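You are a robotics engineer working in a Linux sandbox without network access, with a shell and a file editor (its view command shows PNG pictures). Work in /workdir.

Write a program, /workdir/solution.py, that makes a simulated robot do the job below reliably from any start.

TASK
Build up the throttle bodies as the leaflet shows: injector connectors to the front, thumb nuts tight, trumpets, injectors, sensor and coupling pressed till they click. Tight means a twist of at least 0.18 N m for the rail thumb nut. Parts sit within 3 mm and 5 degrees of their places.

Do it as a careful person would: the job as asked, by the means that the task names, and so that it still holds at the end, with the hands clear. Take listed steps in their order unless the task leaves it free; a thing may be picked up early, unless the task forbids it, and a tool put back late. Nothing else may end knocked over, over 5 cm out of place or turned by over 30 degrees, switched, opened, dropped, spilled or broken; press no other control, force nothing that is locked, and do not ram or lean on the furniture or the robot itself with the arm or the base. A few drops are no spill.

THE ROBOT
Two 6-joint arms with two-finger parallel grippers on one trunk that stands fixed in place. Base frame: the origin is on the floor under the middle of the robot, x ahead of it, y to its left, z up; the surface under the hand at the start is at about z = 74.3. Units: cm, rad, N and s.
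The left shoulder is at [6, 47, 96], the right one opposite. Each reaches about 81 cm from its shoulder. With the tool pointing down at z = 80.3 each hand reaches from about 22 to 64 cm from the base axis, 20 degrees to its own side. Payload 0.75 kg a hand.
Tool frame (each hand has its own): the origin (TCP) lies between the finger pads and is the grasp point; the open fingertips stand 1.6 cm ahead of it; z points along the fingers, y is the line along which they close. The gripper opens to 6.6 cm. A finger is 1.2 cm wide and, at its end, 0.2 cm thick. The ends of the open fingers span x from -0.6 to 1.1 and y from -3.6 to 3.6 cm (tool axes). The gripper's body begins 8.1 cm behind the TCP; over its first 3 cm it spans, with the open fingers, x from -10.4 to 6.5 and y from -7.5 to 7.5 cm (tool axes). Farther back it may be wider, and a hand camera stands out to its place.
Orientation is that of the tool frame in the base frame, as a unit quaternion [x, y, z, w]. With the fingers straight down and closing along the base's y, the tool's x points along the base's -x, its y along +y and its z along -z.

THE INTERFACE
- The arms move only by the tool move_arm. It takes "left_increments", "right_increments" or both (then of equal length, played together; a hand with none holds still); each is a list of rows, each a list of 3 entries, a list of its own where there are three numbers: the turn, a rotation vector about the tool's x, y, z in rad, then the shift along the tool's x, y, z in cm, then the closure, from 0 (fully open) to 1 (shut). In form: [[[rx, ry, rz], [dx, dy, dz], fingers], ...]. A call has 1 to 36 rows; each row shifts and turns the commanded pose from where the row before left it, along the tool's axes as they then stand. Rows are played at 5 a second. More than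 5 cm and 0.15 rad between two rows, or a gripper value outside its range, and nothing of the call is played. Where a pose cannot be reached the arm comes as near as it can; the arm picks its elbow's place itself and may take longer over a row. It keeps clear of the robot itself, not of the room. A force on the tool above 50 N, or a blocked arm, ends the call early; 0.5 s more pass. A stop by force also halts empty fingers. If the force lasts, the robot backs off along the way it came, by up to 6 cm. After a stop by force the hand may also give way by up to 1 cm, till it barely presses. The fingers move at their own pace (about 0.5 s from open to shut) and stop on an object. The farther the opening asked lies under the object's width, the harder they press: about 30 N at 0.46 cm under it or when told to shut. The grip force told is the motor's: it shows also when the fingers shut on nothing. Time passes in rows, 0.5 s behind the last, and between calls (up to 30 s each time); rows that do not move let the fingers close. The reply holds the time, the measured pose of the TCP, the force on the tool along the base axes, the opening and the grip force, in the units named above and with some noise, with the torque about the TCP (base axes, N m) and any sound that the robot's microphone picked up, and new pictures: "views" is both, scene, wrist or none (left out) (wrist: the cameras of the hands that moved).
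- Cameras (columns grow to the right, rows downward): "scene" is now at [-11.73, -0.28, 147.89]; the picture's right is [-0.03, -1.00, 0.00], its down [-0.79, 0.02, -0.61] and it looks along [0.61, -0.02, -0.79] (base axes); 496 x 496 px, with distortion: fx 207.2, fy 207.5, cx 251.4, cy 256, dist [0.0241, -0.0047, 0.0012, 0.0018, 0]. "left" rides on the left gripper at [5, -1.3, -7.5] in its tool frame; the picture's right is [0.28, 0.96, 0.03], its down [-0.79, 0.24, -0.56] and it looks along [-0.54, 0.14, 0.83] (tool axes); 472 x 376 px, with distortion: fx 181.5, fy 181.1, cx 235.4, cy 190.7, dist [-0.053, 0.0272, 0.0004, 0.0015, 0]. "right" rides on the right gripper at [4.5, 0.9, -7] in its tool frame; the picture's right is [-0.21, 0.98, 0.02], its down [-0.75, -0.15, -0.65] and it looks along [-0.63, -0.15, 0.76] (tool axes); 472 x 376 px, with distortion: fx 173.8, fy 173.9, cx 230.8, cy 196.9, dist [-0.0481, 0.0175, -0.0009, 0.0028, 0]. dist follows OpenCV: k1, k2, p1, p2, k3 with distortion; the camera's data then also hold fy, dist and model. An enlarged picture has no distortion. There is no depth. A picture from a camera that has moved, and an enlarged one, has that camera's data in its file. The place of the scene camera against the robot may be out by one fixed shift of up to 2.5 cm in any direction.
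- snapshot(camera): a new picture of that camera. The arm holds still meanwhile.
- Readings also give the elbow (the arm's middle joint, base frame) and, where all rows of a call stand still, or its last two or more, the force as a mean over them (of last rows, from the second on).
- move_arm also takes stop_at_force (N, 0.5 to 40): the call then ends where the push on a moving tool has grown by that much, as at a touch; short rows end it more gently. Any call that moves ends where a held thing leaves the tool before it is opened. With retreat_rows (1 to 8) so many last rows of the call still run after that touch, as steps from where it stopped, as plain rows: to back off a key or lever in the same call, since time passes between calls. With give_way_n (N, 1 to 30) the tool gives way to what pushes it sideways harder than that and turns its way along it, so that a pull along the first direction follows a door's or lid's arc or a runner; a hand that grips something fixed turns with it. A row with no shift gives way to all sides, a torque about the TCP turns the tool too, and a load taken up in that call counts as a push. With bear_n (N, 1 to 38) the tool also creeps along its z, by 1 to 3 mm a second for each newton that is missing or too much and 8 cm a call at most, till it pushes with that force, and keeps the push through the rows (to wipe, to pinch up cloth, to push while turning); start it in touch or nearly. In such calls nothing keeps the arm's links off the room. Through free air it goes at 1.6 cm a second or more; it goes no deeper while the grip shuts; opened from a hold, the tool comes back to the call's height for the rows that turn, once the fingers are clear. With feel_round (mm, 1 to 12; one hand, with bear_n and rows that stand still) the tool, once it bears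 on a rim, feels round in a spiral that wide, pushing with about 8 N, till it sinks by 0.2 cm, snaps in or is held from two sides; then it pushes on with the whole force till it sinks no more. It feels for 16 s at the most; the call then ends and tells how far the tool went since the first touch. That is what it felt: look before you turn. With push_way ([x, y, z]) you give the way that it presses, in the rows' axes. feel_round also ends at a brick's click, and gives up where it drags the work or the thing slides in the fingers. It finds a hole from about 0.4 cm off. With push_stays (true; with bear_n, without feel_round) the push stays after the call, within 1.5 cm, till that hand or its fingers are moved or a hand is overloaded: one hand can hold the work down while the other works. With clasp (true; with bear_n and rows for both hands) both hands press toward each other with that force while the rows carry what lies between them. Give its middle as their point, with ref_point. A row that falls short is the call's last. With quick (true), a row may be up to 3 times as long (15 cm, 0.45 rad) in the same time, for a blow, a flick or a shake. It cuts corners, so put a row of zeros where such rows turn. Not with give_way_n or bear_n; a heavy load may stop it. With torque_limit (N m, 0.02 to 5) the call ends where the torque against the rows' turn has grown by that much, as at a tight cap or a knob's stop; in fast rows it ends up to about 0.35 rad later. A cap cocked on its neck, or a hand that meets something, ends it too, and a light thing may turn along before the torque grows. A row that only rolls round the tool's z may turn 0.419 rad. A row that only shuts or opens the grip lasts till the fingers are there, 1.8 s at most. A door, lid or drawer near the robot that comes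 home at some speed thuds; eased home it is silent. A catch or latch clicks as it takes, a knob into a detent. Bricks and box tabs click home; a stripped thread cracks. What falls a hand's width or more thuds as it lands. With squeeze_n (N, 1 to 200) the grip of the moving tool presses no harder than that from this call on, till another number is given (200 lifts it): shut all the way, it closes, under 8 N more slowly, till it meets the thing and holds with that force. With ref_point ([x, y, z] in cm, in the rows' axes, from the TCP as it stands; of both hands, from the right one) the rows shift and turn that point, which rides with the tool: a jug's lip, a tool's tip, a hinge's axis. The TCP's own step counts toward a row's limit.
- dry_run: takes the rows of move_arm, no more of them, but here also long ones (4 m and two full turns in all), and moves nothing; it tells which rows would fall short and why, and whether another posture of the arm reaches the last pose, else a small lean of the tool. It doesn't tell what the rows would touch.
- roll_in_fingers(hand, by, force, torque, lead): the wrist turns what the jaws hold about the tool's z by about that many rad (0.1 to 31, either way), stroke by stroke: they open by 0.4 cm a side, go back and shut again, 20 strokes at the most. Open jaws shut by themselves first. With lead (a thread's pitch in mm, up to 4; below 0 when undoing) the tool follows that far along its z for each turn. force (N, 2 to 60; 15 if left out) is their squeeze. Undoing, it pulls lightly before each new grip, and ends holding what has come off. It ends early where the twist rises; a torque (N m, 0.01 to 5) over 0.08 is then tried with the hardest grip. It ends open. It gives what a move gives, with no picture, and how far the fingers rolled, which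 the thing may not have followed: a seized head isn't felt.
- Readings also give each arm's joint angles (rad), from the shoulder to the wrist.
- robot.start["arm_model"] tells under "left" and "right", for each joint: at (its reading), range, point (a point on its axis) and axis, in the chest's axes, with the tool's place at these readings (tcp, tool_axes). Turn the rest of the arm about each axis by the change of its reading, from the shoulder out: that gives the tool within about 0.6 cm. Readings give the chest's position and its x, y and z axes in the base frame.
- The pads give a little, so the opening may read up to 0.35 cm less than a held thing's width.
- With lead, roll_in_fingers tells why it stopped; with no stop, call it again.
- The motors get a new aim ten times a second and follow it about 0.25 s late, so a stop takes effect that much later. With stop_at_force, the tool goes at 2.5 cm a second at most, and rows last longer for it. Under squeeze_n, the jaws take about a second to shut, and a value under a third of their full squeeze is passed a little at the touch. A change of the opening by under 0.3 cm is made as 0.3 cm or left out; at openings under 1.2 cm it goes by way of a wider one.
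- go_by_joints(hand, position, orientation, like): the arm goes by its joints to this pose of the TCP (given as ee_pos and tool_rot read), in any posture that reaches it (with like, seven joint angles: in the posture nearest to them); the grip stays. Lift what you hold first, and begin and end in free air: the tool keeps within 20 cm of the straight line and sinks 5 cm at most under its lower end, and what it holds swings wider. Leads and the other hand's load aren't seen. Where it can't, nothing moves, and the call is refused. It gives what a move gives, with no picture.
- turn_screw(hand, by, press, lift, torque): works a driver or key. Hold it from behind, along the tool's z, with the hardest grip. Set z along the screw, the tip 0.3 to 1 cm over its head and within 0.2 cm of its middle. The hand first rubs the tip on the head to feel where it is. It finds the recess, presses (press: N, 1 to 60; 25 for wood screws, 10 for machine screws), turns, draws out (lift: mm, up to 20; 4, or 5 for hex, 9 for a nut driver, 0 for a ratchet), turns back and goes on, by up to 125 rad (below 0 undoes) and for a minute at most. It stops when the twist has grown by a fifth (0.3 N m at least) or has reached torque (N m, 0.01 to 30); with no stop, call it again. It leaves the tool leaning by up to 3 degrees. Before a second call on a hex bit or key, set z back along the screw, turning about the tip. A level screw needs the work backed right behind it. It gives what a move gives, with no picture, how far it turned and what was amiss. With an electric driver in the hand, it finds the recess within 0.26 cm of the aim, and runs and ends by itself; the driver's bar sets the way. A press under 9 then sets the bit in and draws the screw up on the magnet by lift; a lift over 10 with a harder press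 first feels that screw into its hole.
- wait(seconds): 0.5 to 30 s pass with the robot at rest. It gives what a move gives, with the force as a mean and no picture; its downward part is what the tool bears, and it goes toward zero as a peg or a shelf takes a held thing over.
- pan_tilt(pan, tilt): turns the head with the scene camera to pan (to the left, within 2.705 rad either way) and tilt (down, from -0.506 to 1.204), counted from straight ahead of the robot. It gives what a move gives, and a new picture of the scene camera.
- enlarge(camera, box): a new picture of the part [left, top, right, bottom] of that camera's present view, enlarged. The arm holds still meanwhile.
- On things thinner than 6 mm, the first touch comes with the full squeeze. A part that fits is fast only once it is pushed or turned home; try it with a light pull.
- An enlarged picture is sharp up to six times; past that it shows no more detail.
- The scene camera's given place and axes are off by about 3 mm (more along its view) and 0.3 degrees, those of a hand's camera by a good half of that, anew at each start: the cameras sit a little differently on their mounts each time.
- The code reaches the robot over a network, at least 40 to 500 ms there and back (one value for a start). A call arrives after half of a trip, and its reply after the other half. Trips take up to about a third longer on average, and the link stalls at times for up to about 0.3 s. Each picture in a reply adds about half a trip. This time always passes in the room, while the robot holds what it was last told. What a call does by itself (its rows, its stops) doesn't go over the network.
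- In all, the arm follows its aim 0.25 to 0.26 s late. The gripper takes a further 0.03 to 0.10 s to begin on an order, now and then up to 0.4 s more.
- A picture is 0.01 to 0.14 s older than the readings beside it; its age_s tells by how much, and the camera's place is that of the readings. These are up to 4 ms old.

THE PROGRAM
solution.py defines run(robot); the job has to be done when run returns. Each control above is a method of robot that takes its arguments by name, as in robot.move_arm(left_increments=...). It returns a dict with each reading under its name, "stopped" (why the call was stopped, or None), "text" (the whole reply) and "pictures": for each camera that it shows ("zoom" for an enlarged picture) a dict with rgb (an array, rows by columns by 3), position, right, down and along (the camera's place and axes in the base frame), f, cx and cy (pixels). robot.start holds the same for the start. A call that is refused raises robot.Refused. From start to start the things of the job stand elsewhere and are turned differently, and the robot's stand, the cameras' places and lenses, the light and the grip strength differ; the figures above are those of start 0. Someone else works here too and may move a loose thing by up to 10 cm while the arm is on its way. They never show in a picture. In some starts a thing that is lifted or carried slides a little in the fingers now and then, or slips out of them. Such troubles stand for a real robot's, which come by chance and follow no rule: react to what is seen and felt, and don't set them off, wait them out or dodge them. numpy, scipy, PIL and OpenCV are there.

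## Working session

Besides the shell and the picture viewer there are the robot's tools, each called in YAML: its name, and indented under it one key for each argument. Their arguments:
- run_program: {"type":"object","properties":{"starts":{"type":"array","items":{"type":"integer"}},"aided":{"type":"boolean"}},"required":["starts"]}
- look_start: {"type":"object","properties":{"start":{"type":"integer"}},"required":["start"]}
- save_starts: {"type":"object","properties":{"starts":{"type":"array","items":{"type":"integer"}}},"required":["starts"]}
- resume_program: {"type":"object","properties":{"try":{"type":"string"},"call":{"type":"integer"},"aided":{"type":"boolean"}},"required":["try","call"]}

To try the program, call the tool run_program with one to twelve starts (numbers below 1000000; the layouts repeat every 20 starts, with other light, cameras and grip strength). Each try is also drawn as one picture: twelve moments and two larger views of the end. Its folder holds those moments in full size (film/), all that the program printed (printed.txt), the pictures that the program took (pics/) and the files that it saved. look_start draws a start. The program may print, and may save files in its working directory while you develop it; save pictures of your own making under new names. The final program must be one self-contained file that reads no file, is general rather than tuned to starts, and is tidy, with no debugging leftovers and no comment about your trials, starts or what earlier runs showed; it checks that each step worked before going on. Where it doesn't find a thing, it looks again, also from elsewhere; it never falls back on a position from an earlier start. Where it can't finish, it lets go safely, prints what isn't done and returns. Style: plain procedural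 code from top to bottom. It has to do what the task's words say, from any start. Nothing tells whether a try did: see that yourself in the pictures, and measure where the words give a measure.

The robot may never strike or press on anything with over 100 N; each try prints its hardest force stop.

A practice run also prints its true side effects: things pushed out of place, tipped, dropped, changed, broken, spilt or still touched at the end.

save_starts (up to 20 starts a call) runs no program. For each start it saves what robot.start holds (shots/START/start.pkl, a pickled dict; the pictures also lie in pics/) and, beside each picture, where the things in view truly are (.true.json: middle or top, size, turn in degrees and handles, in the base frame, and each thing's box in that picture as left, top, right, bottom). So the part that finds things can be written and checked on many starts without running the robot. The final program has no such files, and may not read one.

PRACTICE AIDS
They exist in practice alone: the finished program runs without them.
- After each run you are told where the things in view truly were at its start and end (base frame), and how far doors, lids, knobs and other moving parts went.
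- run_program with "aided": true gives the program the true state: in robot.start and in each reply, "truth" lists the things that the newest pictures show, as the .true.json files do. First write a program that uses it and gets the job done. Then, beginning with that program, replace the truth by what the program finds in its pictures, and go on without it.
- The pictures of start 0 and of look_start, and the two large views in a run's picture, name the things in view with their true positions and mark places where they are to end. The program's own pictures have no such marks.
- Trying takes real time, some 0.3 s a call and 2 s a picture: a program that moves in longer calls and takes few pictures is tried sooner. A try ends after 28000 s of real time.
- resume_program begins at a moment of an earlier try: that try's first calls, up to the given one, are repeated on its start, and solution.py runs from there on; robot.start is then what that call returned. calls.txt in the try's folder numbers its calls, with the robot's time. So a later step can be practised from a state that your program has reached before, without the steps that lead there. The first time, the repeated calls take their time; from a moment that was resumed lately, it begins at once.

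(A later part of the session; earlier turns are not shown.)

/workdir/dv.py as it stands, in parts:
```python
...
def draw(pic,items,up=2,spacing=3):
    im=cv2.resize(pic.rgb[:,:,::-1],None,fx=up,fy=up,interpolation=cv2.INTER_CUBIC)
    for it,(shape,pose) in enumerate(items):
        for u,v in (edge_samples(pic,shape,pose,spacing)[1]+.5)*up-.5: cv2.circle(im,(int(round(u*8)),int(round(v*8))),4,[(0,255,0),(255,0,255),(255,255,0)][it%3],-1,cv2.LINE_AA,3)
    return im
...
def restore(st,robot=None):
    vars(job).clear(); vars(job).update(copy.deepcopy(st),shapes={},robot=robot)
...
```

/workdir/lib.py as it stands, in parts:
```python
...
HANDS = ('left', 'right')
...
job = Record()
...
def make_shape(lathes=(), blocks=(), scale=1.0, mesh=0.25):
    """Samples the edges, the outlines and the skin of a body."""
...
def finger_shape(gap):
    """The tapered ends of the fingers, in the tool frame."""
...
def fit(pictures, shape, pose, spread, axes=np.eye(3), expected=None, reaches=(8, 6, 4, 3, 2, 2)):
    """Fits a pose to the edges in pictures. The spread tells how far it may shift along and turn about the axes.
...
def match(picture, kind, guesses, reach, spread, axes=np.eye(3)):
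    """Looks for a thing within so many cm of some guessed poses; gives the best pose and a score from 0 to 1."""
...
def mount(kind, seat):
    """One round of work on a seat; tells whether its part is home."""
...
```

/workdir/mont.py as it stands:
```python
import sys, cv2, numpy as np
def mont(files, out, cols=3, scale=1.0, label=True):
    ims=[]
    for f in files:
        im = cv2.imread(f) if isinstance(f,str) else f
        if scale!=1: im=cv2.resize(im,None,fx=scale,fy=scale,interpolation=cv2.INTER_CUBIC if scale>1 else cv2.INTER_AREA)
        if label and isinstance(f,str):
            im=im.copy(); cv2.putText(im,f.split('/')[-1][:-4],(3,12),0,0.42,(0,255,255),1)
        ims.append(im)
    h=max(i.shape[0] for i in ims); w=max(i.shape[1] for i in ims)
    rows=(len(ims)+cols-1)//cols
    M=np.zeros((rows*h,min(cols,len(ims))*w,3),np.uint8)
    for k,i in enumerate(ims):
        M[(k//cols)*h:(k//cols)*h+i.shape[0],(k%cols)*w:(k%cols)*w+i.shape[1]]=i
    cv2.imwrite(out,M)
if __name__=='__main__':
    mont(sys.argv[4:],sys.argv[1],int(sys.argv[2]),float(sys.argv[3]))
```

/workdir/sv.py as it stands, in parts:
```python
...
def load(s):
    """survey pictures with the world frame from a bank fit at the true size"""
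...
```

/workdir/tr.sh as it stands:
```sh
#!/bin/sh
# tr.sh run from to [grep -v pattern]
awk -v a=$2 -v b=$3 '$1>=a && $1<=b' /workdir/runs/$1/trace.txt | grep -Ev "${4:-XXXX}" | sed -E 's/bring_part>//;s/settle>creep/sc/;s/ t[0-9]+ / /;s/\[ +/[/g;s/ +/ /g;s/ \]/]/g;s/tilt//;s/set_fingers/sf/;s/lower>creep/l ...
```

```bash
cd /workdir && ./tr.sh 030_start103 562 662 "tighten>sf" | awk '/roll/{printf "%s:z%s,%s ", $1,$7,$NF; next}{print}' | cut -c1-1500; echo; ./tr.sh 030_start115 486 911 "tighten>sf|pick>sc|insert>sc|draw_off|tighten>sc" | awk '/roll/{printf "%s:z%s,%s ", $1,$7,$NF; next}{print substr($0,1,110)}' | sed 's/\]//g' | cut -c1-900 | head -120
```

```text
562 tighten>sf r - p[10.93 -3.48 8.52] [0.2 -0.2] yaw-158.1 F[-2 -3 1] gap3.81 g0.1 T0.03 
563:z8.52],T0.0 564 tighten>sf r - p[11.08 -3.15 8.52] [0.2 -0.4] yaw110.9 F[-2 -2 1] gap2.31 g32.8 T0.0 
565:z8.47],T0.02 566 tighten>sf r - p[10.92 -3.51 8.47] [0.4 -0.2] yaw-158.3 F[-2 -2 1] gap3.81 g0.1 T0.03 
567:z8.45],T0.01 568 tighten>sf r - p[11.11 -3.19 8.45] [0.4 -0.3] yaw111.3 F[-1 0 1] gap2.31 g33.2 T0.03 
569:z8.37],T0.12 570 tighten>sf r - p[11.03 -3.52 8.37] [0.7 -0.2] yaw-158.4 F[-1 -2 1] gap3.81 g0.1 T0.06 
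571:z8.39],T-0.02 572 tighten>sf r - p[11.09 -3.12 8.38] [0.4 -0.2] yaw111.0 F[-1 -2 1] gap2.31 g33.0 T0.03 
573:z8.3],T-0.01 574 tighten>sf r - p[10.99 -3.61 8.29] [0.5 -0.3] yaw-157.8 F[-2 -3 -1] gap3.81 g0.1 T-0.01 
575:z8.29],T-0.04 576 tighten>sf r - p[11.2 -3.23 8.3] [0.6 -0.3] yaw110.9 F[-1 0 0] gap2.34 g32.8 T0.0 
577:z8.24],T0.13 578 tighten>sf r - p[11.05 -3.56 8.24] [0.5 -0.5] yaw-157.7 F[-2 -3 0] gap3.84 g0.1 T0.03 
579:z8.23],T-0.07 580 tighten>sf r - p[11.2 -3.25 8.24] [0.4 -0.8] yaw110.3 F[-1 -3 1] gap2.34 g33.0 T0.0 
581 EVENT move_arm {'stopped in row 16 (right hand)': 'the torque grew by the amount asked; the commanded pose is now the measured one'} sto
581:z8.22],T-0.05 582:z8.22],T0.1 583:z8.21],T0.13 584:z8.21],T0.1 585:z8.21],T0.1 586:z8.21],T0.16 587:z8.21],T0.17 588:z8.21],T0.16 589:z8.21],T0.16 590:z8.21],T0.15 591:z8.21],T0.18 592:z8.21],T0.17 593:z8.21],T0.14 594:z8.21],T0.22 595:z8.21],T0.17 596:z8.21],T0.21 597:z8.21],T0.09 598:z8.21],T0.16 599:z8.21],T0.17 600:z8.2],T0.11 601:z8.21],T0.13 602:z8.21],T-0.12 603 tighten>sf r - p[11.09 -3.61 8.23] [0.6 -0.6] yaw-157.8 F[-1 -2 1] gap3.84 g0.1 T-0.02 
604:z8.19],T-0.05 605 tighten>sf r - p[11.18 -3.22 8.19] [0.3 -0.6] yaw111.0 F[-2 -2 0] gap2.34 g33.1 T0.02 
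606 EVENT move_arm {'stopped in row 11 (right hand)': 'the torque grew by the amount asked; the commanded pose is now the measured one'} sto
606:z8.19],T-0.1 607:z8.19],T0.08 608:z8.19],T0.1 609:z8.19],T0.14 610:z8.19],T0.19 611:z8.19],T0.19 612:z8.19],T0.19 613:z8.19],T0.19 614:z8.19],T0.17 615:z8.19],T0.18 616:z8.19],T0.17 617:z8.19],T0.17 618:z8.19],T0.19 619:z8.19],T0.17 620:z8.19],T0.16 621:z8.19],T0.16 622:z8.19],T0.2 623:z8.19],T0.14 624:z8.19],T0.19 625:z8.19],T0.21 626:z8.19],T0.19 627:z8.19],T-0.19 628 tighten>sf r - p[11.36 -3.76 8.21] [0.7 -0.5] yaw-84.5 F[1 2 0] gap3.84 g0.1 T-0.03 
629:z8.21],T-0.03 630 tighten>sf r - p[11.22 -3.21 8.22] [0.6 -0.5] yaw111.0 F[1 1 1] gap2.34 g32.9 T-0.06 
631 EVENT move_arm {'stopped in row 12 (right hand)': 'the torque grew by the amount asked; the commanded pose is now the measured one'} sto
631:z8.22],T-0.11 632:z8.22],T0.08 633:z8.22],T0.1 634:z8.22],T0.16 635:z8.22],T0.11 636:z8.22],T0.12 637:z8.22],T0.14 638:z8.22],T0.05 639:z8.22],T0.14 640:z8.22],T0.13 641:z8.22],T0.11 642:z8.22],T0.17 643:z8.22],T0.15 644:z8.22],T0.13 645:z8.22],T0.16 646:z8.22],T0.14 647:z8.21],T0.16 648:z8.22],T-0.02 649:z8.21],T0.06 650:z8.22],T0.08 651:z8.22],T0.17 652:z8.23],T-0.11 653 tighten>sf r - p[11.38 -3.75 8.2] [0.9 -0.4] yaw-92.0 F[1 1 1] gap3.81 g0.0 T-0.03 
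654:z8.22],T-0.02 655 tighten>sf r - p[11.25 -3.18 8.21] [0.6 -0.5] yaw111.1 F[-1 -2 0] gap2.31 g33.9 T-0.01 
656 EVENT move_arm {'stopped in row 8 (right hand)': 'the torque grew by the amount asked; the commanded pose is now the measured one'} stop
656:z8.21],T-0.31 657:z8.21],T0.26 658:z8.21],T0.35 659:z8.23],T-0.12 660 tighten>sf r - p[11.73 -3.36 8.21] [0.8 -0.5] yaw25.4 F[-3 -3 -1] gap3.81 g0.1 T0.02 
661 tighten>glide r - p[11.41 -3.19 13.14] [-0.4 0.3] yaw27.2 F[0 1 -5] gap3.81 g0.1 T0.04 
662 MARK 6

487 survey>park>travel r - p[57.58 0.33 25.87 [-0.2 0.1 yaw-112.0 F[2 -2 3 gap5.45 g0.0 T0.05 
490 SEE survey s bank [0.72 -0.13 0.01 0.03 -0.01 0.23 q 0.75
492 pick>travel l - p[-29.83 8.85 5.52 [0.3 0.4 yaw-121.8 F[1 -1 3 gap4.52 g0.1 T-0.02 
493 SEE see_loose l nut [0.03 0.01 0.17 0.02 0.21 0.01 q 0.74
494 pick>sc l - p[-29.79 8.74 3.56 [0. -0.2 yaw-121.8 F[-1 0 2 gap3.82 g0.1 T0.05 
495 pick>sc l - p[-30.03 8.94 1.84 [-0.2 -0. yaw-121.5 F[-2 1 2 gap3.82 g0.1 T0.0 
496 pick>sc l - p[-29.99 8.91 1.75 [-0.1 -0.2 yaw-121.5 F[-2 0 2 gap3.82 g0.0 T-0.01 
497 pick>sc l - p[-29.74 9.09 0.57 [0.5 0.3 yaw-121.3 F[0 -1 3 gap3.82 g0.1 T-0.02 
498 pick>sf l - p[-29.77 9.1 0.56 [0.4 0.4 yaw-121.5 F[-1 1 3 gap2.27 g31.4 T0.01 
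499 pick>creep l nut p[-29.71 8.93 2.73 [-0.2 0.1 yaw88.6 F[6 -2 -5 gap2.27 g30.6 T-0.02 
500 SEE see_load l nut [0.02 -0. -0.01 0.58 0.46 -0.07 q 0.76
501 insert>travel l nut p[-11.13 -3.17 12.03 [-1.7 -0.7 yaw29.8 F[1 -2 3 gap2.27 g30.9 T0.03 
502 SEE see_bank l bank [-0.37 0.08 0.02 -0.15 0.24 -0.29 q 0.66
503 SEE see_load l nut [-0. 0.01 -0.03 0.34 -0.12 -0.03 q 0.63
504 insert>sc l nut p[-10.8 -3.28 10.05 [-0.2 -0.6 yaw30.1 F[-2 1 2 gap2.27 g30.9 T-0.03 
505 insert>sc l nut p[-10.82 -3.31 9.96 [0.2 -0.2 yaw30.1 F[-3 3 2 gap2.27 g30.9 T0.03 
506 insert>sc l nut p[-10.85 -3.26 9.96 [-0.2 -0.1 yaw29.8 F[0 0 -4 gap2.27 g31.2 T0.01 
507 insert>sc l nut p[-10.74 -3.12 10.22 [-0.7 -0.1 yaw29.8 F[4 -5 -3 gap2.27 g31.2 T0.0 
508 insert>sc l nut p[-10.76 -3.06 10.26 [-0.8 -0.4 yaw30.1 F[5 -4 -3 gap2.27 g31.0 T-0.01 
509 insert>sc l nut p[-10.75 -3.12 10.3 [-0.7 -0.6 yaw30.1 F[3 -2 -5 gap2.27 g31.0 T0.04 
510 insert>sc l nut p[-10.78 -3.14 10.27 [-0.6 -0.6 yaw30.1 F[0 1 0 gap2.27 g30.6 T-0.02 
511 insert>lo l nut p[-10.73 -3.29 10.13 [-0.3 -0.5 yaw30.1 F[0 2 1 gap2.27 g31.1 T-0.03 
512 insert>lo l nut p[-10.78 -3.35 9.86 [-0.2 -0.1 yaw29.5 F[-3 4 3 gap2.27 g30.6 T0.02 
513 insert>lo l nut p[-10.53 -3.15 9.87 [-0.5 -0.2 yaw29.8 F[-4 7 6 gap2.27 g31.3 T0.0 
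514 insert>lo l nut p[-10.52 -3.13 9.87 [-0.5 -0.3 yaw30.1 F[-1 0 9 gap2.27 g31.0 T0.01 
515 insert>creep l nut p[-10.83 -3.19 10.74 [-0.6 -0.3 yaw30.3 F[4 -7 -2 gap2.27 g31.3 T0.04 
516 insert>glide l nut p[-10.94 -3.12 11.68 [-1.3 -0.9 yaw29.9 F[5 -8 -2 gap2.27 g31.0 T0.01 
517 SEE see_bank l bank [0.04 -0.01 0.04 -0.26 0.23 0. q 0.69
518 SEE see_load l nut [-0.01 -0.03 0.04 -0.5 0.03 0. q 0.65
519 insert>sc l nut p[-10.91 -3.33 10.32 [-0.7 -0.7 yaw29.8 F[0 2 2 gap2.27 g30.8 T-0.03 
520 insert>sc l nut p[-10.8 -3.29 10.26 [-1.1 -0.2 yaw30.1 F[0 2 2 gap2.27 g31.0 T-0.01 
521 insert>sc l nut p[-10.7 -3.1 10.18 [-1.1 -1.3 yaw30.0 F[-1 2 1 gap2.27 g31.6 T-0.01 
522 insert>sc l nut p[-10.67 -3.16 10.18 [-1.2 -1.1 yaw30.2 F[-2 2 1 gap2.27 g31.3 T0.01 
523 insert>sc l nut p[-10.68 -3.32 10.21 [-1.5 -0.2 yaw29.6 F[-3 4 1 gap2.27 g31.3 T0.0 
524 insert>sc l nut p[-10.88 -3.1 10.2 [-1. -0.7 yaw30.0 F[-1 0 1 gap2.27 g30.8 T-0.01 
525 insert>sc l nut p[-10.82 -3.16 10.18 [-0.7 -1.1 yaw30.1 F[-2 3 1 gap2.27 g30.9 T-0.02 
526 insert>lo l nut p[-10.86 -3.27 9.9 [-0.6 -0.6 yaw30.1 F[-2 4 4 gap2.27 g30.9 T-0.03 
527 insert>lo l nut p[-10.84 -3.17 9.5 [-0.8 -0.3 yaw30.3 F[-3 4 2 gap2.27 g30.9 T0.02 
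528 insert>lo l nut p[-10.84 -3.14 9.08 [-0.6 -0.4 yaw30.1 F[-2 4 2 gap2.27 g31.1 T0.01 
529 insert>lo l nut p[-10.82 -3.15 8.94 [-0.7 -0. yaw30.0 F[-3 6 5 gap2.27 g30.7 T0.01 
530 insert>lo l nut p[-10.8 -3.14 8.94 [-0.8 -0.1 yaw29.8 F[-6 11 9 gap2.27 g30.5 T0.04 
534 inspect>travel l - p[-11.02 -3.13 13.32 [2. 1.4 yaw173.8 F[0 -1 3 gap5.45 g0.2 T0.06 
535 SEE see_bank l bank [-0.04 0.09 0.01 -0.24 0.42 0.17 q 0.76
536 SEE inspect l nut [0.03 -0.01 0.01 1.92 -0.7 0.02 q 0.67
536 SITS nut [-10.82 -3.1 8.95 [1.2 -0.8 29.9
537 tighten l - p[-10.75 -3.29 11.95 [1. 1.4 yaw-3.3 F[2 -2 3 gap3.76 g0.1 T-0.02 
538 tighten>sc l - p[-10.53 -3.28 11.04 [0.9 1. yaw-3.2 F[-2 3 2 gap3.76 g0.0 T0.01 
539 tighten>sc l - p[-10.5 -3.26 8.76 [0.1 0.6 yaw-3.1 F[-1 2 2 gap3.76 g0.1 T-0.02 
540 tighten>sf l - p[-10.52 -3.2 8.75 [0.1 0.7 yaw-3.1 F[-1 2 3 gap2.27 g30.7 T-0.01 
541:z8.68,T0.03 542 tighten>sf l - p[-10.74 -2.9 8.68 [0.1 0.5 yaw86.4 F[-2 3 2 gap3.85 g0.1 T0.06 
543:z8.45,T-0.04 544 tighten>sf l - p[-10.51 -3.27 8.45 [-0.3 0.6 yaw-4.9 F[-5 6 0 gap2.27 g30.9 T-0.04 
545:z8.39,T0.05 546 tighten>sf l - p[-10.79 -2.98 8.39 [-0.2 -0. yaw86.6 F[-1 1 -1 gap3.74 g0.0 T0.01 
547:z8.34,T0.02 548 tighten>sf l - p[-10.48 -3.26 8.34 [-0.2 0.6 yaw-4.9 F[-4 6 0 gap2.25 g30.9 T-0.01 
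549:z8.29,T0.01 550 tighten>sf l - p[-10.85 -2.97 8.29 [-0.2 0.1 yaw86.4 F[-3 4 -1 gap3.85 g0.2 T0.02 
551:z8.23,T-0.07 552 tighten>sf l - p[-10.53 -3.27 8.24 [-0.1 0.2 yaw-4.4 F[-1 1 0 gap2.27 g31.2 T0.02 
553:z8.19,T0.09 554 tighten>sf l - p[-10.76 -2.98 8.19 [-0.2 0.3 yaw86.4 F[0 0 1 gap3.74 g0.0 T-0.01 
555:z8.19,T-0.03 556 tighten>sf l - p[-10.54 -3.29 8.24 [-0.4 0.3 yaw-4.9 F[-3 3 1 gap2.27 g31.1 T-0.04 
557:z8.2,T0.05 558 tighten>sf l - p[-10.77 -3.03 8.2 [-0.5 0.1 yaw87.1 F[-1 1 -1 gap3.74 g0.1 T-0.02 
559:z8.18,T0.01 560 tighten>sf l - p[-10.47 -3.27 8.15 [-0.3 0.4 yaw-5.6 F[3 -3 3 gap2.27 g31.3 T0.03 
561:z8.12,T0.06 562 tighten>sf l - p[-10.74 -2.85 8.1 [-0.1 0.2 yaw86.5 F[1 -2 1 gap3.74 g0.2 T0.07 
563:z8.07,T-0.01 564 tighten>sf l - p[-10.54 -3.26 8.07 [-0.4 0.4 yaw-4.4 F[1 -2 1 gap2.27 g30.8 T-0.02 
565:z8.03,T0.02 566 tighten>sf l - p[-10.8 -3. 8.03 [-0.6 0.5 yaw86.3 F[-1 1 -1 gap3.76 g0.0 T-0.04 
567:z8.05,T0.0 568 tighten>sf l - p[-10.6 -3.3 8.05 [-0.9 0.6 yaw-5.2 F[0 1 0 gap2.27 g31.3 T0.03 
569:z8.02,T0.16 570 tighten>sf l - p[-10.86 -3.06 8.03 [-0.8 0.4 yaw86.0 F[-1 1 1 gap3.76 g0.3 T0.02 
571:z8.04,T-0.04 572 tighten>sf l - p[-10.52 -3.32 8.04 [-0.6 0.5 yaw-5.4 F[-3 4 0 gap2.27 g30.8 T0.0 
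573 EVENT move_arm {'stopped in row 3 (left hand)': 'the torque grew by the amount asked; the commanded pose i
573:z8.04,T-0.29 574:z8.04,T0.27 575:z8.04,T0.35 576:z8.04,T-0.19 577 tighten>sf l - p[-10.59 -3.39 8.04 [-0.5 0.1 yaw-30.3 F[1 -1 1 gap3.85 g0.1 T-0.03 
578 tighten>glide l - p[-10.36 -3.23 13.05 [0.6 0.9 yaw-28.9 F[0 0 -4 gap3.85 g0.1 T-0.02 
579 MARK 5
581 survey>park>travel l - p[-58.7 3.01 26.37 [0.1 0.6 yaw-71.3 F[2 1 3 gap3.85 g0.0 T0.03 
584 SEE survey s bank [0.28 -0.02 0.01 0.02 -0.01 0.79 q 0.74
586 pick>travel l - p[-44.29 -2.29 5.02 [19.9 3.3 yaw-166.4 F[1 0 4 gap4.55 g0.1 T-0.12 
587 SEE see_loose l nut [0.06 0.11 0.26 0.35 -0.08 -0.05 q 0.76
588 pick>sc l - p[-43.21 -1.73 3.34 [22.2 4.4 yaw-166.9 F[-2 0 3 gap3.85 g0.1 T-0.11 
589 pick>sc l - p[-42.94 -1.52 3.39 [22.8 5. yaw-166.9 F[2 0 -5 gap3.85 g0.0 T0.03 
590 pick>sc l - p[-42.38 -1.42 2.06 [23.7 5.3 yaw-167.3 F[0 1 4 gap3.85 g0.0 T-0.09 
591 pick>sc l - p[-42.17 -1.5 0.54 [22.3 4.9 yaw-167.4 F[-1 1 4 gap3.85 g0.0 T-0.06 
592 pick>sc l - p[-42.19 -1.38 0.44 [22.7 5.2 yaw-167.7 F[-3 0 3 gap3.85 g0.2 T0.01 
593 pick>sf l - p[-42.23 -1.18 0.48 [23.1 5.9 yaw-167.9 F[-2 -1 3 gap2.29 g30.6 T0.06 
594 pick>creep l nut p[-42.81 -1.95 2.5 [1.1 1.5 yaw87.6 F[0 -2 -6 gap2.29 g31.4 T0.11 
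595 SEE see_load l nut [0.14 0.01 0.01 0.25 -0.04 -0.16 q 0.74
596 insert>travel l nut p[10.62 -3.15 11.53 [-0.5 -0.2 yaw90.1 F[1 -2 4 gap2.29 g31.0 T-0.04 
597 SEE see_bank l bank [-0.4 0.11 0.14 0.51 0.31 -0.12 q 0.7
598 SEE see_load l nut [0.01 -0. -0. -0.26 -0.01 0.09 q 0.73
599 insert>sc l nut p[10.59 -3.12 10.04 [-0.4 -0. yaw89.9 F[0 2 2 gap2.29 g31.2 T-0.01 
600 insert>sc l nut p[10.65 -3.28 9.94 [-0.3 -0.1 yaw90.0 F[-3 7 1 gap2.29 g31.5 T-0.05 
601 insert>sc l nut p[10.74 -3.31 9.87 [-0.6 -0.2 yaw89.9 F[4 -7 -3 gap2.29 g31.5 T0.01 
602 insert>sc l nut p[10.85 -3.17 10.14 [-1. -0.8 yaw90.0 F[7 -16 -2 gap2.29 g31.0 T0.03 
603 insert>sc l nut p[10.8 -3.23 10.13 [-1. -0.2 yaw89.9 F[2 -5 -4 gap2.29 g31.0 T0.02 
604 insert>lo l nut p[10.63 -3.16 9.94 [-0.6 -0.3 yaw90.3 F[2 -2 2 gap2.29 g31.2 T0.01 
605 insert>lo l nut p[10.69 -3.16 9.74 [-0.5 -0.5 yaw90.1 F[-1 2 1 gap2.29 g31.1 T0.02 
606 insert>lo l nut p[10.77 -3.12 9.35 [-0.7 -0.5 yaw90.1 F[0 2 2 gap2.29 g30.8 T0.02 
607 insert>lo l nut p[10.8 -3.12 9.1 [-0.8 -0.7 yaw90.2 F[0 1 3 gap2.29 g31.1 T0.01 
608 insert>lo l nut p[10.76 -3.12 8.83 [-0.8 0.2 yaw89.9 F[-5 12 2 gap2.29 g30.5 T0.01 
609 insert>lo l nut p[10.77 -3.1 8.83 [-0.6 -0.3 yaw90.3 F[-2 6 8 gap2.29 g31.5 T-0.03 
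610 insert>lo l nut p[10.77 -3.11 8.83 [-0.6 -0.4 yaw90.1 F[-3 12 8 gap2.29 g30.7 T0.02 
615 inspect>park>travel l - p[-58.95 3.62 25.11 [0.7 -0.4 yaw-71.8 F[3 1 3 gap3.78 g0.0 T0.02 
616 inspect>travel r - p[10.82 -3.09 13.58 [-0.6 2.1 yaw1.7 F[-1 0 2 gap5.45 g0.1 T-0.03 
617 SEE see_bank r bank [-0.28 -0.07 0.22 -0.23 0.31 -0.37 q 0.67
618 SEE inspect r nut [-0.05 -0.04 0.07 0.22 -0.14 0.04 q 0.72
618 SITS nut [10.81 -3.17 8.9 [-0.4 -0.5 90.2
619 tighten r - p[10.73 -2.77 12.57 [-1.4 1.5 yaw105.2 F[2 2 2 gap3.76 g0.1 T0.03 
620 tighten>sc r - p[10.73 -3.06 10.86 [-0.4 0.5 yaw105.6 F[0 0 3 gap3.76 g0.0 T-0.03 
621 tighten>sc r - p[10.7 -2.92 10.82 [-0.8 0.5 yaw105.7 F[0 2 2 gap3.76 g0.0 T0.03 
622 tighten>sc r - p[10.76 -2.96 8.83 [0. -0.1 yaw105.3 F[-4 -4 5 gap3.76 g0.0 T-0.03 
623 tighten>sc r - p[10.76 -2.97 8.82 [0.4 0. yaw105.3 F[-4 -5 8 gap3.76 g0.0 T0.0 
624 tighten>sf r - p[10.71 -2.89 8.82 [0. -0. yaw105.2 F[-3 -3 8 gap2.27 g30.8 T-0.03 
625 EVENT move_arm {'stopped in row 4 (right hand)': 'the torque grew by the amount asked; the commanded pose 
625:z8.78,T-0.04 626:z8.79,T0.01 627:z8.79,T0.03 628:z8.79,T0.13 629:z8.79,T0.05 630:z8.79,T0.17 631:z8.8,T0.16 632:z8.81,T0.06 633:z8.81,T0.14 634:z8.81,T0.13 635:z8.81,T0.14 636:z8.81,T0.05 637:z8.81,T0.13 638:z8.81,T0.11 639:z8.81,T0.11 640:z8.81,T0.09 641:z8.81,T0.06 642:z8.81,T0.11 643:z8.81,T0.1 644:z8.81,T0.1 645:z8.81,T0.1 646:z8.81,T-0.04 647 tighten>sf r - p[10.9 -3.12 8.82 [-0.1 0.1 yaw12.3 F[0 -1 -1 gap3.76 g0.0 T0.05 
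648:z8.81,T-0.01 649 tighten>sf r - p[10.67 -2.83 8.81 [0.2 0.3 yaw102.7 F[1 0 2 gap2.25 g31.4 T-0.02 
650 EVENT move_arm {'stopped in row 7 (right hand)': 'the torque grew by the amount asked; the commanded pose 
650:z8.81,T-0.05 651:z8.81,T0.0 652:z8.81,T0.0 653:z8.81,T0.08 654:z8.81,T0.05 655:z8.81,T0.03 656:z8.81,T0.0 657:z8.81,T-0.02 658:z8.81,T0.02 659:z8.81,T0.0 660:z8.81,T0.02 661:z8.81,T0.09 662:z8.81,T0.02 663:z8.81,T0.04 664:z8.81,T0.03 665:z8.81,T0.04 666:z8.81,T0.06 667:z8.81,T0.07 668:z8.81,T0.04 669:z8.81,T-0.02 670:z8.81,T0.05 671:z8.81,T-0.02 672 tighten>sf r - p[11. -3.35 8.82 [0.3 0.1 yaw-34.9 F[0 0 -1 gap3.85 g0.0 T0.03 
673:z8.81,T-0.02 674 tighten>sf r - p[10.68 -2.85 8.82 [0.2 0.2 yaw103.0 F[1 1 0 gap2.29 g30.5 T0.0 
675 EVENT move_arm {'stopped in row 12 (right hand)': 'the torque grew by the amount asked; the commanded pose
675:z8.8,T-0.02 676:z8.81,T0.02 677:z8.81,T0.03 678:z8.81,T0.06 679:z8.8,T0.11 680:z8.78,T0.11 681:z8.78,T0.06 682:z8.78,T0.08 683:z8.78,T0.04 684:z8.78,T-0.01 685:z8.78,T0.0 686:z8.78,T0.04 687:z8.78,T0.06 688:z8.78,T0.02 689:z8.78,T0.02 690:z8.78,T-0.01 691:z8.78,T0.0 692:z8.78,T0.06 693:z8.78,T0.04 694:z8.78,T0.05 695:z8.78,T0.03 696:z8.77,T0.01 697 tighten>sf r - p[10.69 -3.5 8.78 [-0. 0.2 yaw-94.2 F[0 0 1 gap3.76 g0.1 T-0.05 
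698:z8.85,T0.03 699 tighten>sf r - p[10.64 -2.82 8.85 [0. 0.4 yaw103.0 F[1 1 1 gap2.3 g31.0 T0.0 
700:z8.8,T0.03 701 tighten>sf r - p[10.4 -3.27 8.8 [0.1 0.1 yaw-167.1 F[1 1 0 gap3.8 g0.0 T-0.03 
702:z8.8,T-0.01 703 tighten>sf r - p[10.66 -2.9 8.8 [0.2 0.2 yaw102.7 F[1 1 0 gap2.29 g30.8 T-0.02 
704 EVENT move_arm {'stopped in row 16 (right hand)': 'the torque grew by the amount asked; the commanded pose
704:z8.79,T-0.1 705:z8.79,T0.03 706:z8.79,T0.08 707:z8.79,T0.06 708:z8.79,T0.07 709:z8.79,T0.12 710:z8.79,T0.1 711:z8.79,T0.17 712:z8.79,T0.11 713:z8.79,T0.12 714:z8.79,T0.12 715:z8.79,T0.06 716:z8.79,T0.09 717:z8.79,T0.06 718:z8.78,T0.02 719:z8.79,T0.07 720:z8.79,T0.07 721:z8.79,T0.07 722:z8.79,T0.0 723:z8.79,T-0.01 724:z8.79,T-0.02 725:z8.78,T-0.01 726 tighten>sf r - p[10.44 -3.42 8.8 [0.1 0. yaw-145.5 F[0 0 -1 gap3.8 g0.0 T0.03 
```

```bash
cd /workdir && ./tr.sh 030_start115 727 911 "tighten>set_f|pick>sc|insert>sc|draw_off" | awk '/roll/{printf "%s ", $NF; z=$7; next}{print "z" z, substr($0,1,100)}' | sed 's/\]//g;s/T//g' | cut -c1-330 | head -40; rm -f tmp/a.png; python3 mont.py tmp/a.png 4 1 runs/030_start115/v0618.jpg runs/030_start115/v0536.jpg runs/030_start103/v0447.jpg runs/030_start103/v0545.jpg
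```

```text
0.04 z8.79 729 EVEN move_arm {'stopped in row 12 (right hand)': 'the torque grew by the amount asked; the comm
-0.01 0.0 0.08 0.09 0.04 0.1 0.1 0.19 0.05 0.04 0.09 0.06 0.11 0.06 0.1 0.1 0.04 0.06 0.08 0.06 0.16 -0.07 -0.09 z8.81 754 EVEN move_arm {'stopped in row 12 (right hand)': 'the torque grew by the amount asked; the comm
-0.02 0.09 0.05 0.1 0.09 0.1 0.11 0.12 0.11 0.1 0.17 0.13 0.08 0.17 0.11 0.1 0.12 0.14 0.09 0.15 0.2 -0.19 0.0 z8.82 779 EVEN move_arm {'stopped in row 12 (right hand)': 'the torque grew by the amount asked; the comm
-0.05 0.07 0.05 0.06 0.06 0.06 0.04 0.04 0.03 0.04 -0.01 0.03 0.11 0.09 0.12 0.07 0.19 0.12 0.19 0.22 0.18 -0.16 0.01 z8.81 804 EVEN move_arm {'stopped in row 8 (right hand)': 'the torque grew by the amount asked; the comma
-0.06 0.01 -0.02 0.01 0.08 0.02 0.09 0.06 0.04 0.07 0.0 0.02 0.09 -0.01 0.02 0.05 0.0 0.09 0.02 0.06 0.04 -0.01 0.0 z8.84 829 EVEN move_arm {'stopped in row 12 (right hand)': 'the torque grew by the amount asked; the comm
-0.01 0.02 0.04 0.05 0.12 0.17 0.16 0.19 0.18 0.19 0.1 0.11 0.1 0.17 0.09 0.05 0.07 0.13 0.16 0.13 0.13 -0.07 0.0 z8.81 854 EVEN move_arm {'stopped in row 7 (right hand)': 'the torque grew by the amount asked; the comma
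-0.07 0.02 0.02 0.0 0.04 0.11 0.02 0.1 0.04 0.03 0.04 0.02 0.06 0.02 0.0 0.07 0.02 0.05 0.02 0.01 0.02 0.0 0.02 z8.81 879 EVEN move_arm {'stopped in row 7 (right hand)': 'the torque grew by the amount asked; the comma
-0.04 0.05 0.07 0.02 0.07 0.01 -0.04 0.02 0.1 0.08 0.0 0.05 0.09 0.02 0.07 0.07 0.09 0.09 0.18 0.07 0.1 -0.06 0.03 z8.81 904 EVEN move_arm {'stopped in row 3 (right hand)': 'the torque grew by the amount asked; the comma
-0.17 0.21 0.22 0.34 -0.14 z8.81 910 tighten>glide r - p[10.42 -3.04 13.89 [-1.2 1.2 yaw87.2 F[0 0 -4 gap3.85 g0.0 -0.02 
z8.81 911 MARK 6
```

View /workdir/tmp/a.png

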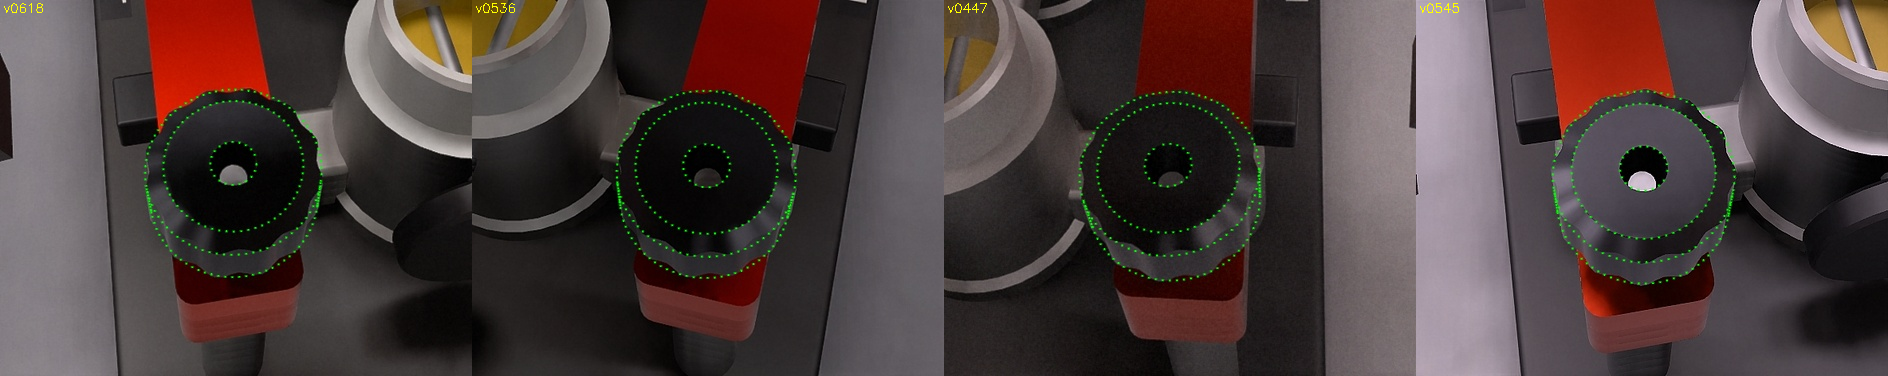

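```bash
cd /workdir && python3 -c "
from dv import *
import glob
for r in sorted(glob.glob('runs/0[12]*/log.pkl'))[-14:]+['runs/030_start103/log.pkl','runs/030_start115/log.pkl']:
    try: S=pickle.load(open(r,'rb'))['states']
    except Exception as e: continue
    if not S: continue
    k=list(S)[0]; st=S[k][1]
    print(r[5:20],k,round(st['scale'],3),[ (st['errors'][h][16:]*[1,1,1,57,57,57]).round(2) for h in HANDS])
" | cut -c1-200; ls runs/030_start115/pics | head -70 | tr '\n' ' '; head -55 runs/030_start115/calls.txt | cut -c1-60 | tr '\n' ';'
```

```text
012_start18/log sensor 1.004 [array([ 0.13,  0.02, -0.66, -0.11, -0.26,  0.02]), array([ 0.18, -0.07, -0.59,  0.06,  0.14, -0.01])]
016_start18/log sensor 1.004 [array([ 0.13,  0.02, -0.66, -0.11, -0.26,  0.02]), array([ 0.18, -0.07, -0.59,  0.06,  0.14, -0.01])]
017_start18/log cleared 1.004 [array([ 0.13,  0.02, -0.66, -0.11, -0.26,  0.02]), array([ 0.18, -0.07, -0.59,  0.06,  0.14, -0.01])]
018_start18/log cleared 1.004 [array([ 0.13,  0.02, -0.66, -0.11, -0.26,  0.02]), array([ 0.18, -0.07, -0.59,  0.06,  0.14, -0.01])]
019_start18/log held sensor 1.004 [array([ 0.13,  0.02, -0.66, -0.11, -0.26,  0.02]), array([ 0.18, -0.07, -0.59,  0.06,  0.14, -0.01])]
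020_start18/log held injector 1.004 [array([ 0.13,  0.02, -0.66, -0.11, -0.26,  0.02]), array([ 0.18, -0.07, -0.59,  0.06,  0.14, -0.01])]
021_start18/log x 1.004 [array([ 0.13,  0.02, -0.66, -0.11, -0.26,  0.02]), array([ 0.18, -0.07, -0.59,  0.06,  0.14, -0.01])]
022_start18/log end 1.004 [array([ 0.13,  0.02, -0.66, -0.11, -0.26,  0.02]), array([ 0.18, -0.07, -0.59,  0.06,  0.14, -0.01])]
023_start18/log rail 1.004 [array([ 0.13,  0.02, -0.66, -0.11, -0.26,  0.02]), array([ 0.18, -0.07, -0.59,  0.06,  0.14, -0.01])]
024_start18/log tight1 1.004 [array([ 0.13,  0.02, -0.66, -0.11, -0.26,  0.02]), array([ 0.18, -0.07, -0.59,  0.06,  0.14, -0.01])]
025_start18/log end 1.004 [array([ 0.13,  0.02, -0.66, -0.11, -0.26,  0.02]), array([ 0.18, -0.07, -0.59,  0.06,  0.14, -0.01])]
026_start18/log held coupling 1.004 [array([ 0.13,  0.02, -0.66, -0.11, -0.26,  0.02]), array([ 0.18, -0.07, -0.59,  0.06,  0.14, -0.01])]
027_start18/log coupling 1.004 [array([ 0.13,  0.02, -0.66, -0.11, -0.26,  0.02]), array([ 0.18, -0.07, -0.59,  0.06,  0.14, -0.01])]
028_start18/log end 1.004 [array([ 0.13,  0.02, -0.66, -0.11, -0.26,  0.02]), array([ 0.18, -0.07, -0.59,  0.06,  0.14, -0.01])]
030_start103/lo -2 0.961 [array([ 0.4 , -0.04, -0.7 ,  0.04,  0.04,  0.02]), array([ 0.05, -0.2 , -0.31,  0.06, -0.18,  0.02])]
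030_start115/lo -2 0.937 [array([ 0.14, -0.01, -0.39, -0.15,  0.2 , -0.  ]), array([-0.18, -0.08,  0.48,  0.11,  0.13,  0.01])]
000_left.json 000_left.png 000_right.json 000_right.png 000_scene.json 000_scene.png 006_scene.json 006_scene.png 007_zoom.json 007_zoom.png 008_zoom.json 008_zoom.png 009_zoom.json 009_zoom.png 010_zoom.json 010_zoom.png 011_zoom.json 011_zoom.png 012_zoom.json 012_zoom.png 013_zoom.json 013_zoom.png 015_zoom.json 015_zoom.png 016_zoom.json 016_zoom.png 019_zoom.json 019_zoom.png 021_zoom.json 021_zoom.png 024_zoom.json 024_zoom.png 026_zoom.json 026_zoom.png 029_zoom.json 029_zoom.png 032_zoom.json 032_zoom.png 034_zoom.json 034_zoom.png 037_zoom.json 037_zoom.png 039_zoom.json 039_zoom.png 043_zoom.json 043_zoom.png 046_zoom.json 046_zoom.png 048_zoom.json 048_zoom.png 051_zoom.json 051_zoom.png 053_zoom.json 053_zoom.png 056_zoom.json 056_zoom.png 058_zoom.json 058_zoom.png 061_zoom.json 061_zoom.png 063_zoom.json 063_zoom.png 066_zoom.json 066_zoom.png 067_zoom.json 067_zoom.png 068_zoom.json 068_zoom.png 069_zoom.json 069_zoom.png 1 0.8 s go_by_joints;2 4.1 s move_arm;3 4.9 s go_by_joints;4 9.2 s move_arm;5 10.4 s pan_tilt;6 10.7 s enlarge;7 10.9 s enlarge;8 11.1 s enlarge;9 11.3 s enlarge;10 13.5 s enlarge;11 15.2 s enlarge;12 16.9 s enlarge;13 19.0 s enlarge;14 20.9 s enlarge;15 22.4 s move_arm;16 22.5 s enlarge;17 26.9 s move_arm;18 27.0 s enlarge;19 29.7 s move_arm;20 29.8 s enlarge;21 34.5 s move_arm;22 34.7 s enlarge;23 37.6 s move_arm;24 37.8 s enlarge;25 42.7 s move_arm;26 42.8 s enlarge;27 46.4 s move_arm;28 46.5 s enlarge;29 49.9 s move_arm;30 50.1 s enlarge;31 53.8 s move_arm;32 54.0 s enlarge;33 57.8 s move_arm;34 59.0 s move_arm;35 59.2 s enlarge;36 63.5 s move_arm;37 63.7 s enlarge;38 66.3 s move_arm;39 66.5 s enlarge;40 70.7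 s move_arm;41 70.9 s enlarge;42 73.8 s move_arm;43 73.9 s enlarge;44 79.2 s move_arm;45 79.3 s enlarge;46 82.4 s move_arm;47 82.6 s enlarge;48 85.9 s move_arm;49 86.1 s enlarge;50 90.2 s move_arm;51 90.4 s enlarge;52 94.5 s move_arm;53 95.0 s enlarge;54 95.2 s enlarge;55 95.4 s enlarge;
```

```bash
cd /workdir && cat runs/030_start115/pics/034_zoom.json | cut -c1-600; grep -n "" runs/030_start115/trace.txt | head -24 | cut -c1-110; rm -f tmp/a.png; python3 mont.py tmp/a.png 4 1 runs/030_start115/pics/01[3569]_zoom.png runs/030_start115/pics/03[2479]_zoom.png
```

```text
{"position": [56.01, 16.59, 105.42], "right": [0.3519, -0.8922, 0.2828], "down": [-0.7745, -0.1079, 0.6232], "along": [-0.5256, -0.4385, -0.7291], "f": 302.7, "cx": 235.7, "cy": 297.7, "age_s": 0.076}
1:2 t4 prepare>set_up l - p[ 36.61  58.2  100.28] tilt[-0.4 -0.3] yaw-160.1 F[7 3 2] gap6.61 g0.0 T0.02 
2:4 t9 prepare>set_up r - p[ 36.65 -58.32 100.3 ] tilt[0.1 0.3] yaw160.0 F[ 7 -2  1] gap6.61 g0.1 T-0.01 
3:9 SEE identify bank [51.4  5.9 77.4] up 1.0 q 0.68
4:12 SEE identify bank [48.4 12.5 77.1] up 1.0 q 0.48
5:15 t22 prepare>calibrate>set_fingers l - p[-53.41   9.44  28.19] tilt[-0.1 -0.6] yaw-95.8 F[6 2 2] gap2.56 g
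6:17 t27 prepare>calibrate l - p[-15.46   3.15  29.12] tilt[28.  -5.5] yaw168.7 F[-7  3 -2] gap6.55 g0.0 T-0.0
7:19 t30 prepare>calibrate l - p[-4.   -1.55 22.86] tilt[7.7 2.9] yaw-159.3 F[-8  9 -4] gap6.55 g0.1 T0.0 
8:21 t34 prepare>calibrate l - p[-2.21 -8.47 24.07] tilt[ 8.4 18.4] yaw-49.4 F[ 5 -6 -2] gap6.55 g0.1 T-0.04 
9:23 t38 prepare>calibrate l - p[-11.83 -15.    28.92] tilt[21.  24.7] yaw-105.6 F[ 3 -8  2] gap6.55 g0.1 T0.1
10:25 t43 prepare>calibrate l - p[-15.3   -5.06  34.02] tilt[24.  10.6] yaw130.1 F[ 3 -3 -1] gap6.55 g0.0 T0.0
11:27 t46 prepare>calibrate l - p[-5.47  5.17 23.83] tilt[ 17.2 -10.3] yaw63.5 F[-12   8  -4] gap6.55 g0.1 T0.
12:29 t50 prepare>calibrate l - p[-18.08  14.78  23.89] tilt[ 34.6 -25.9] yaw114.3 F[12 -2 -1] gap6.55 g0.2 T0
13:31 t54 prepare>calibrate l - p[-30.52   8.4   27.04] tilt[ 48.3 -14.4] yaw-134.7 F[8 1 0] gap6.55 g0.1 T-0.
14:33 t58 prepare>calibrate l - p[-52.09  11.52  26.78] tilt[-0.3  0.1] yaw-95.7 F[ 2  1 -4] gap6.55 g0.1 T0.0
15:34 t59 prepare>calibrate>set_fingers r - p[ 52.99 -38.72  26.82] tilt[-0.2  0.2] yaw-135.6 F[ 5 -2  1] gap2
16:36 t64 prepare>calibrate r - p[ 15.63 -12.22  28.77] tilt[-27.2  20.6] yaw-37.4 F[-3 -2  0] gap6.55 g0.0 T0
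17:38 t66 prepare>calibrate r - p[ 3.91 -8.37 24.02] tilt[-8.7 18.1] yaw-64.4 F[ -7 -11  -3] gap6.55 g0.1 T0.0
18:40 t71 prepare>calibrate r - p[ -2.07 -12.67  25.25] tilt[ 1.5 28.7] yaw-158.5 F[ 6 11  2] gap6.55 g0.0 T-0
19:42 t74 prepare>calibrate r - p[  0.65 -24.61  29.75] tilt[-2.4 40.3] yaw-113.3 F[2 8 1] gap6.55 g0.0 T-0.15
20:44 t79 prepare>calibrate r - p[ 10.32 -19.33  34.54] tilt[-12.7  31.8] yaw8.1 F[ 1  2 -3] gap6.55 g0.0 T-0.
21:46 t82 prepare>calibrate r - p[10.4  -4.1  24.01] tilt[-23.5  13.7] yaw53.6 F[-11  -8  -2] gap6.55 g0.1 T-0
22:48 t86 prepare>calibrate r - p[26.55 -6.42 23.94] tilt[-47.8  11.6] yaw15.1 F[2 1 2] gap6.55 g0.1 T-0.1 
23:50 t90 prepare>calibrate r - p[ 31.76 -20.9   27.64] tilt[-45.6  24.9] yaw-96.1 F[ 8 -1  0] gap6.55 g0.1 T0
24:52 t94 prepare>calibrate r - p[ 53.33 -38.    26.35] tilt[ 0.1 -0.1] yaw-135.6 F[ 2 -1 -3] gap6.55 g0.1 T0.
```

View /workdir/tmp/a.png

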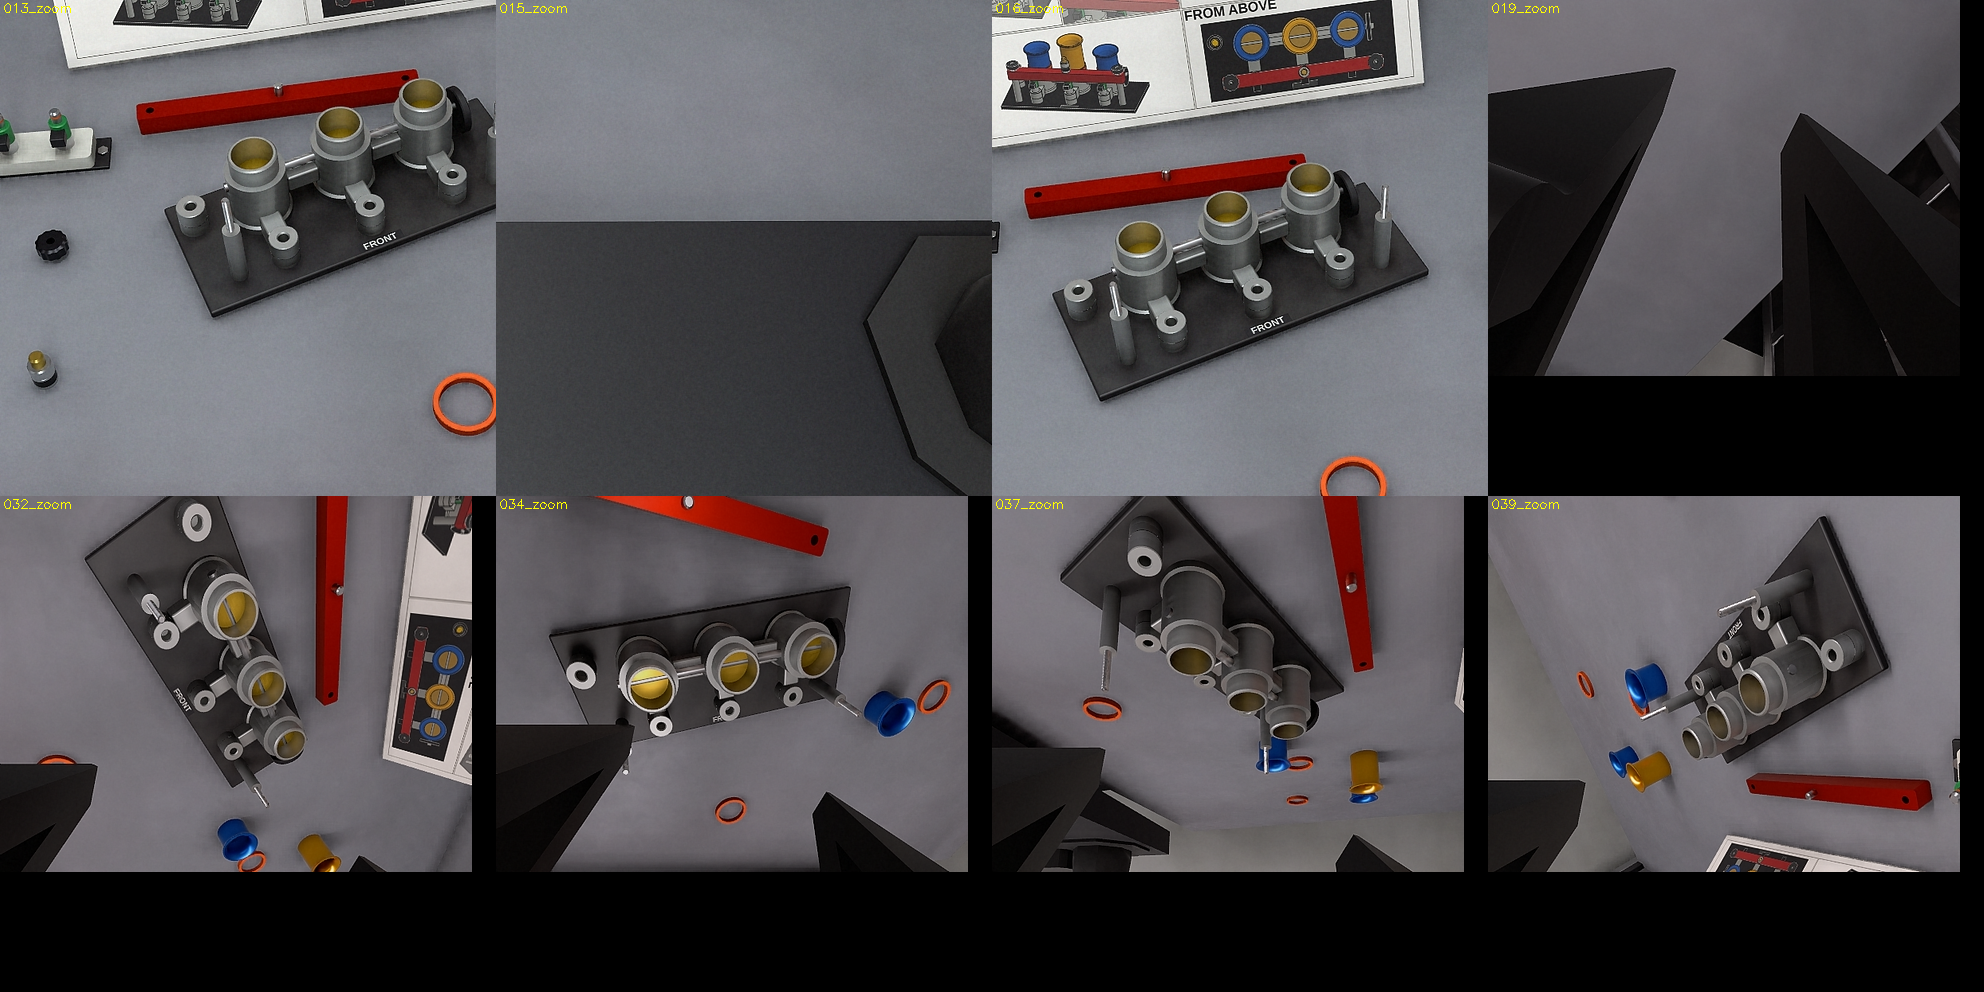

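```bash
cd /workdir && cat > t36.py <<'E'
from dv import *
import glob,json
from PIL import Image
def pics_of(run):
    """all hand zoom pictures of a run with gap"""
    st=pickle.load(open(f'runs/{run}/log.pkl','rb'))['states']['-2'][1]; restore(st)
    calls=[l.split() for l in open(f'runs/{run}/calls.txt')]
    en=[int(c[0]) for c in calls if c[3].startswith('enlarge')]
    fs=sorted(glob.glob(f'runs/{run}/pics/*_zoom.json'),key=lambda f:int(f.split('/')[-1].split('_')[0]))
    gaps={}
    for l in open(f'runs/{run}/trace.txt'):
        m=re.match(r'(\d+) t\d+ \S+ ([lr]) (\S+).* gap([\d.]+) g([\d.]+)',l)
        if m: gaps[int(m[1])]=(m[2],float(m[4]),m[3],float(m[5]))
    out=[]
    for n,f in zip(en,fs):
        j=json.load(open(f))
        if j['position'][2]>135: continue
        h,g,load,gf=gaps[max(k for k in gaps if k<n)]; h='left' if h=='l' else 'right'
        out.append(Record(n=n,camera=h,gap=g,load=load,gf=gf,rgb=np.array(Image.open(f[:-4]+'png'))[:,:,:3],f=j['f'],middle=np.array([j['cx'],j['cy']]),pose=job.arms[h].mount.copy(),maps={},screens=[]))
    return out
C=np.array([(-1.83, 0.49, -3), (-0.16, 0.03, 1.616), (-1.83, 2.27, -3), (-0.16, 0.12, 1.616),(1.7, 0.49, -3), (0.82, 0.03, 1.616), (1.7, 2.27, -3), (0.82, 0.12, 1.616)])
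if __name__=='__main__':
  F={s:make_shape([],[(C*(1,s,1),'k')]) for s in(1,-1)}
  ims=[]
  for run in('030_start103','030_start115'):
    P=pics_of(run); print(len(P))
    for h in HANDS:
        p=[p for p in P if p.camera==h][0]; sh=finger_shape(p.gap)
        pose,q,_=fit([p],sh,np.eye(4),[0.2, 0.2, 0.3, 0.004, 0.004, 0.004],reaches=(16, 12, 8, 6, 4, 3, 2))
        print(run,h,p.gap,pose[:3,3],q, job.arms[h].mount[:3,3]); ims.append(draw(p,[(sh,pose),(sh,np.eye(4))],2,5)); ims[-1]=(255*(ims[-1]/255.)**.6).astype(np.uint8)
  mont(ims,'tmp/a.png',2)
E
rm -f tmp/a.png; python3 t36.py
```

```text
220
030_start103 left 2.49 [-0.61  0.13  0.79] 0.6588235294117647 [ 5.25 -1.62 -7.37]
030_start103 right 2.52 [-0.11  0.21  0.38] 0.6351648351648351 [ 4.6   1.47 -7.41]
577
030_start115 left 2.56 [-0.27  0.02  0.49] 0.6523605150214592 [ 4.72 -1.41 -7.18]
030_start115 right 2.56 [ 0.16  0.   -0.54] 0.2914572864321608 [ 5.35  1.22 -7.44]
```

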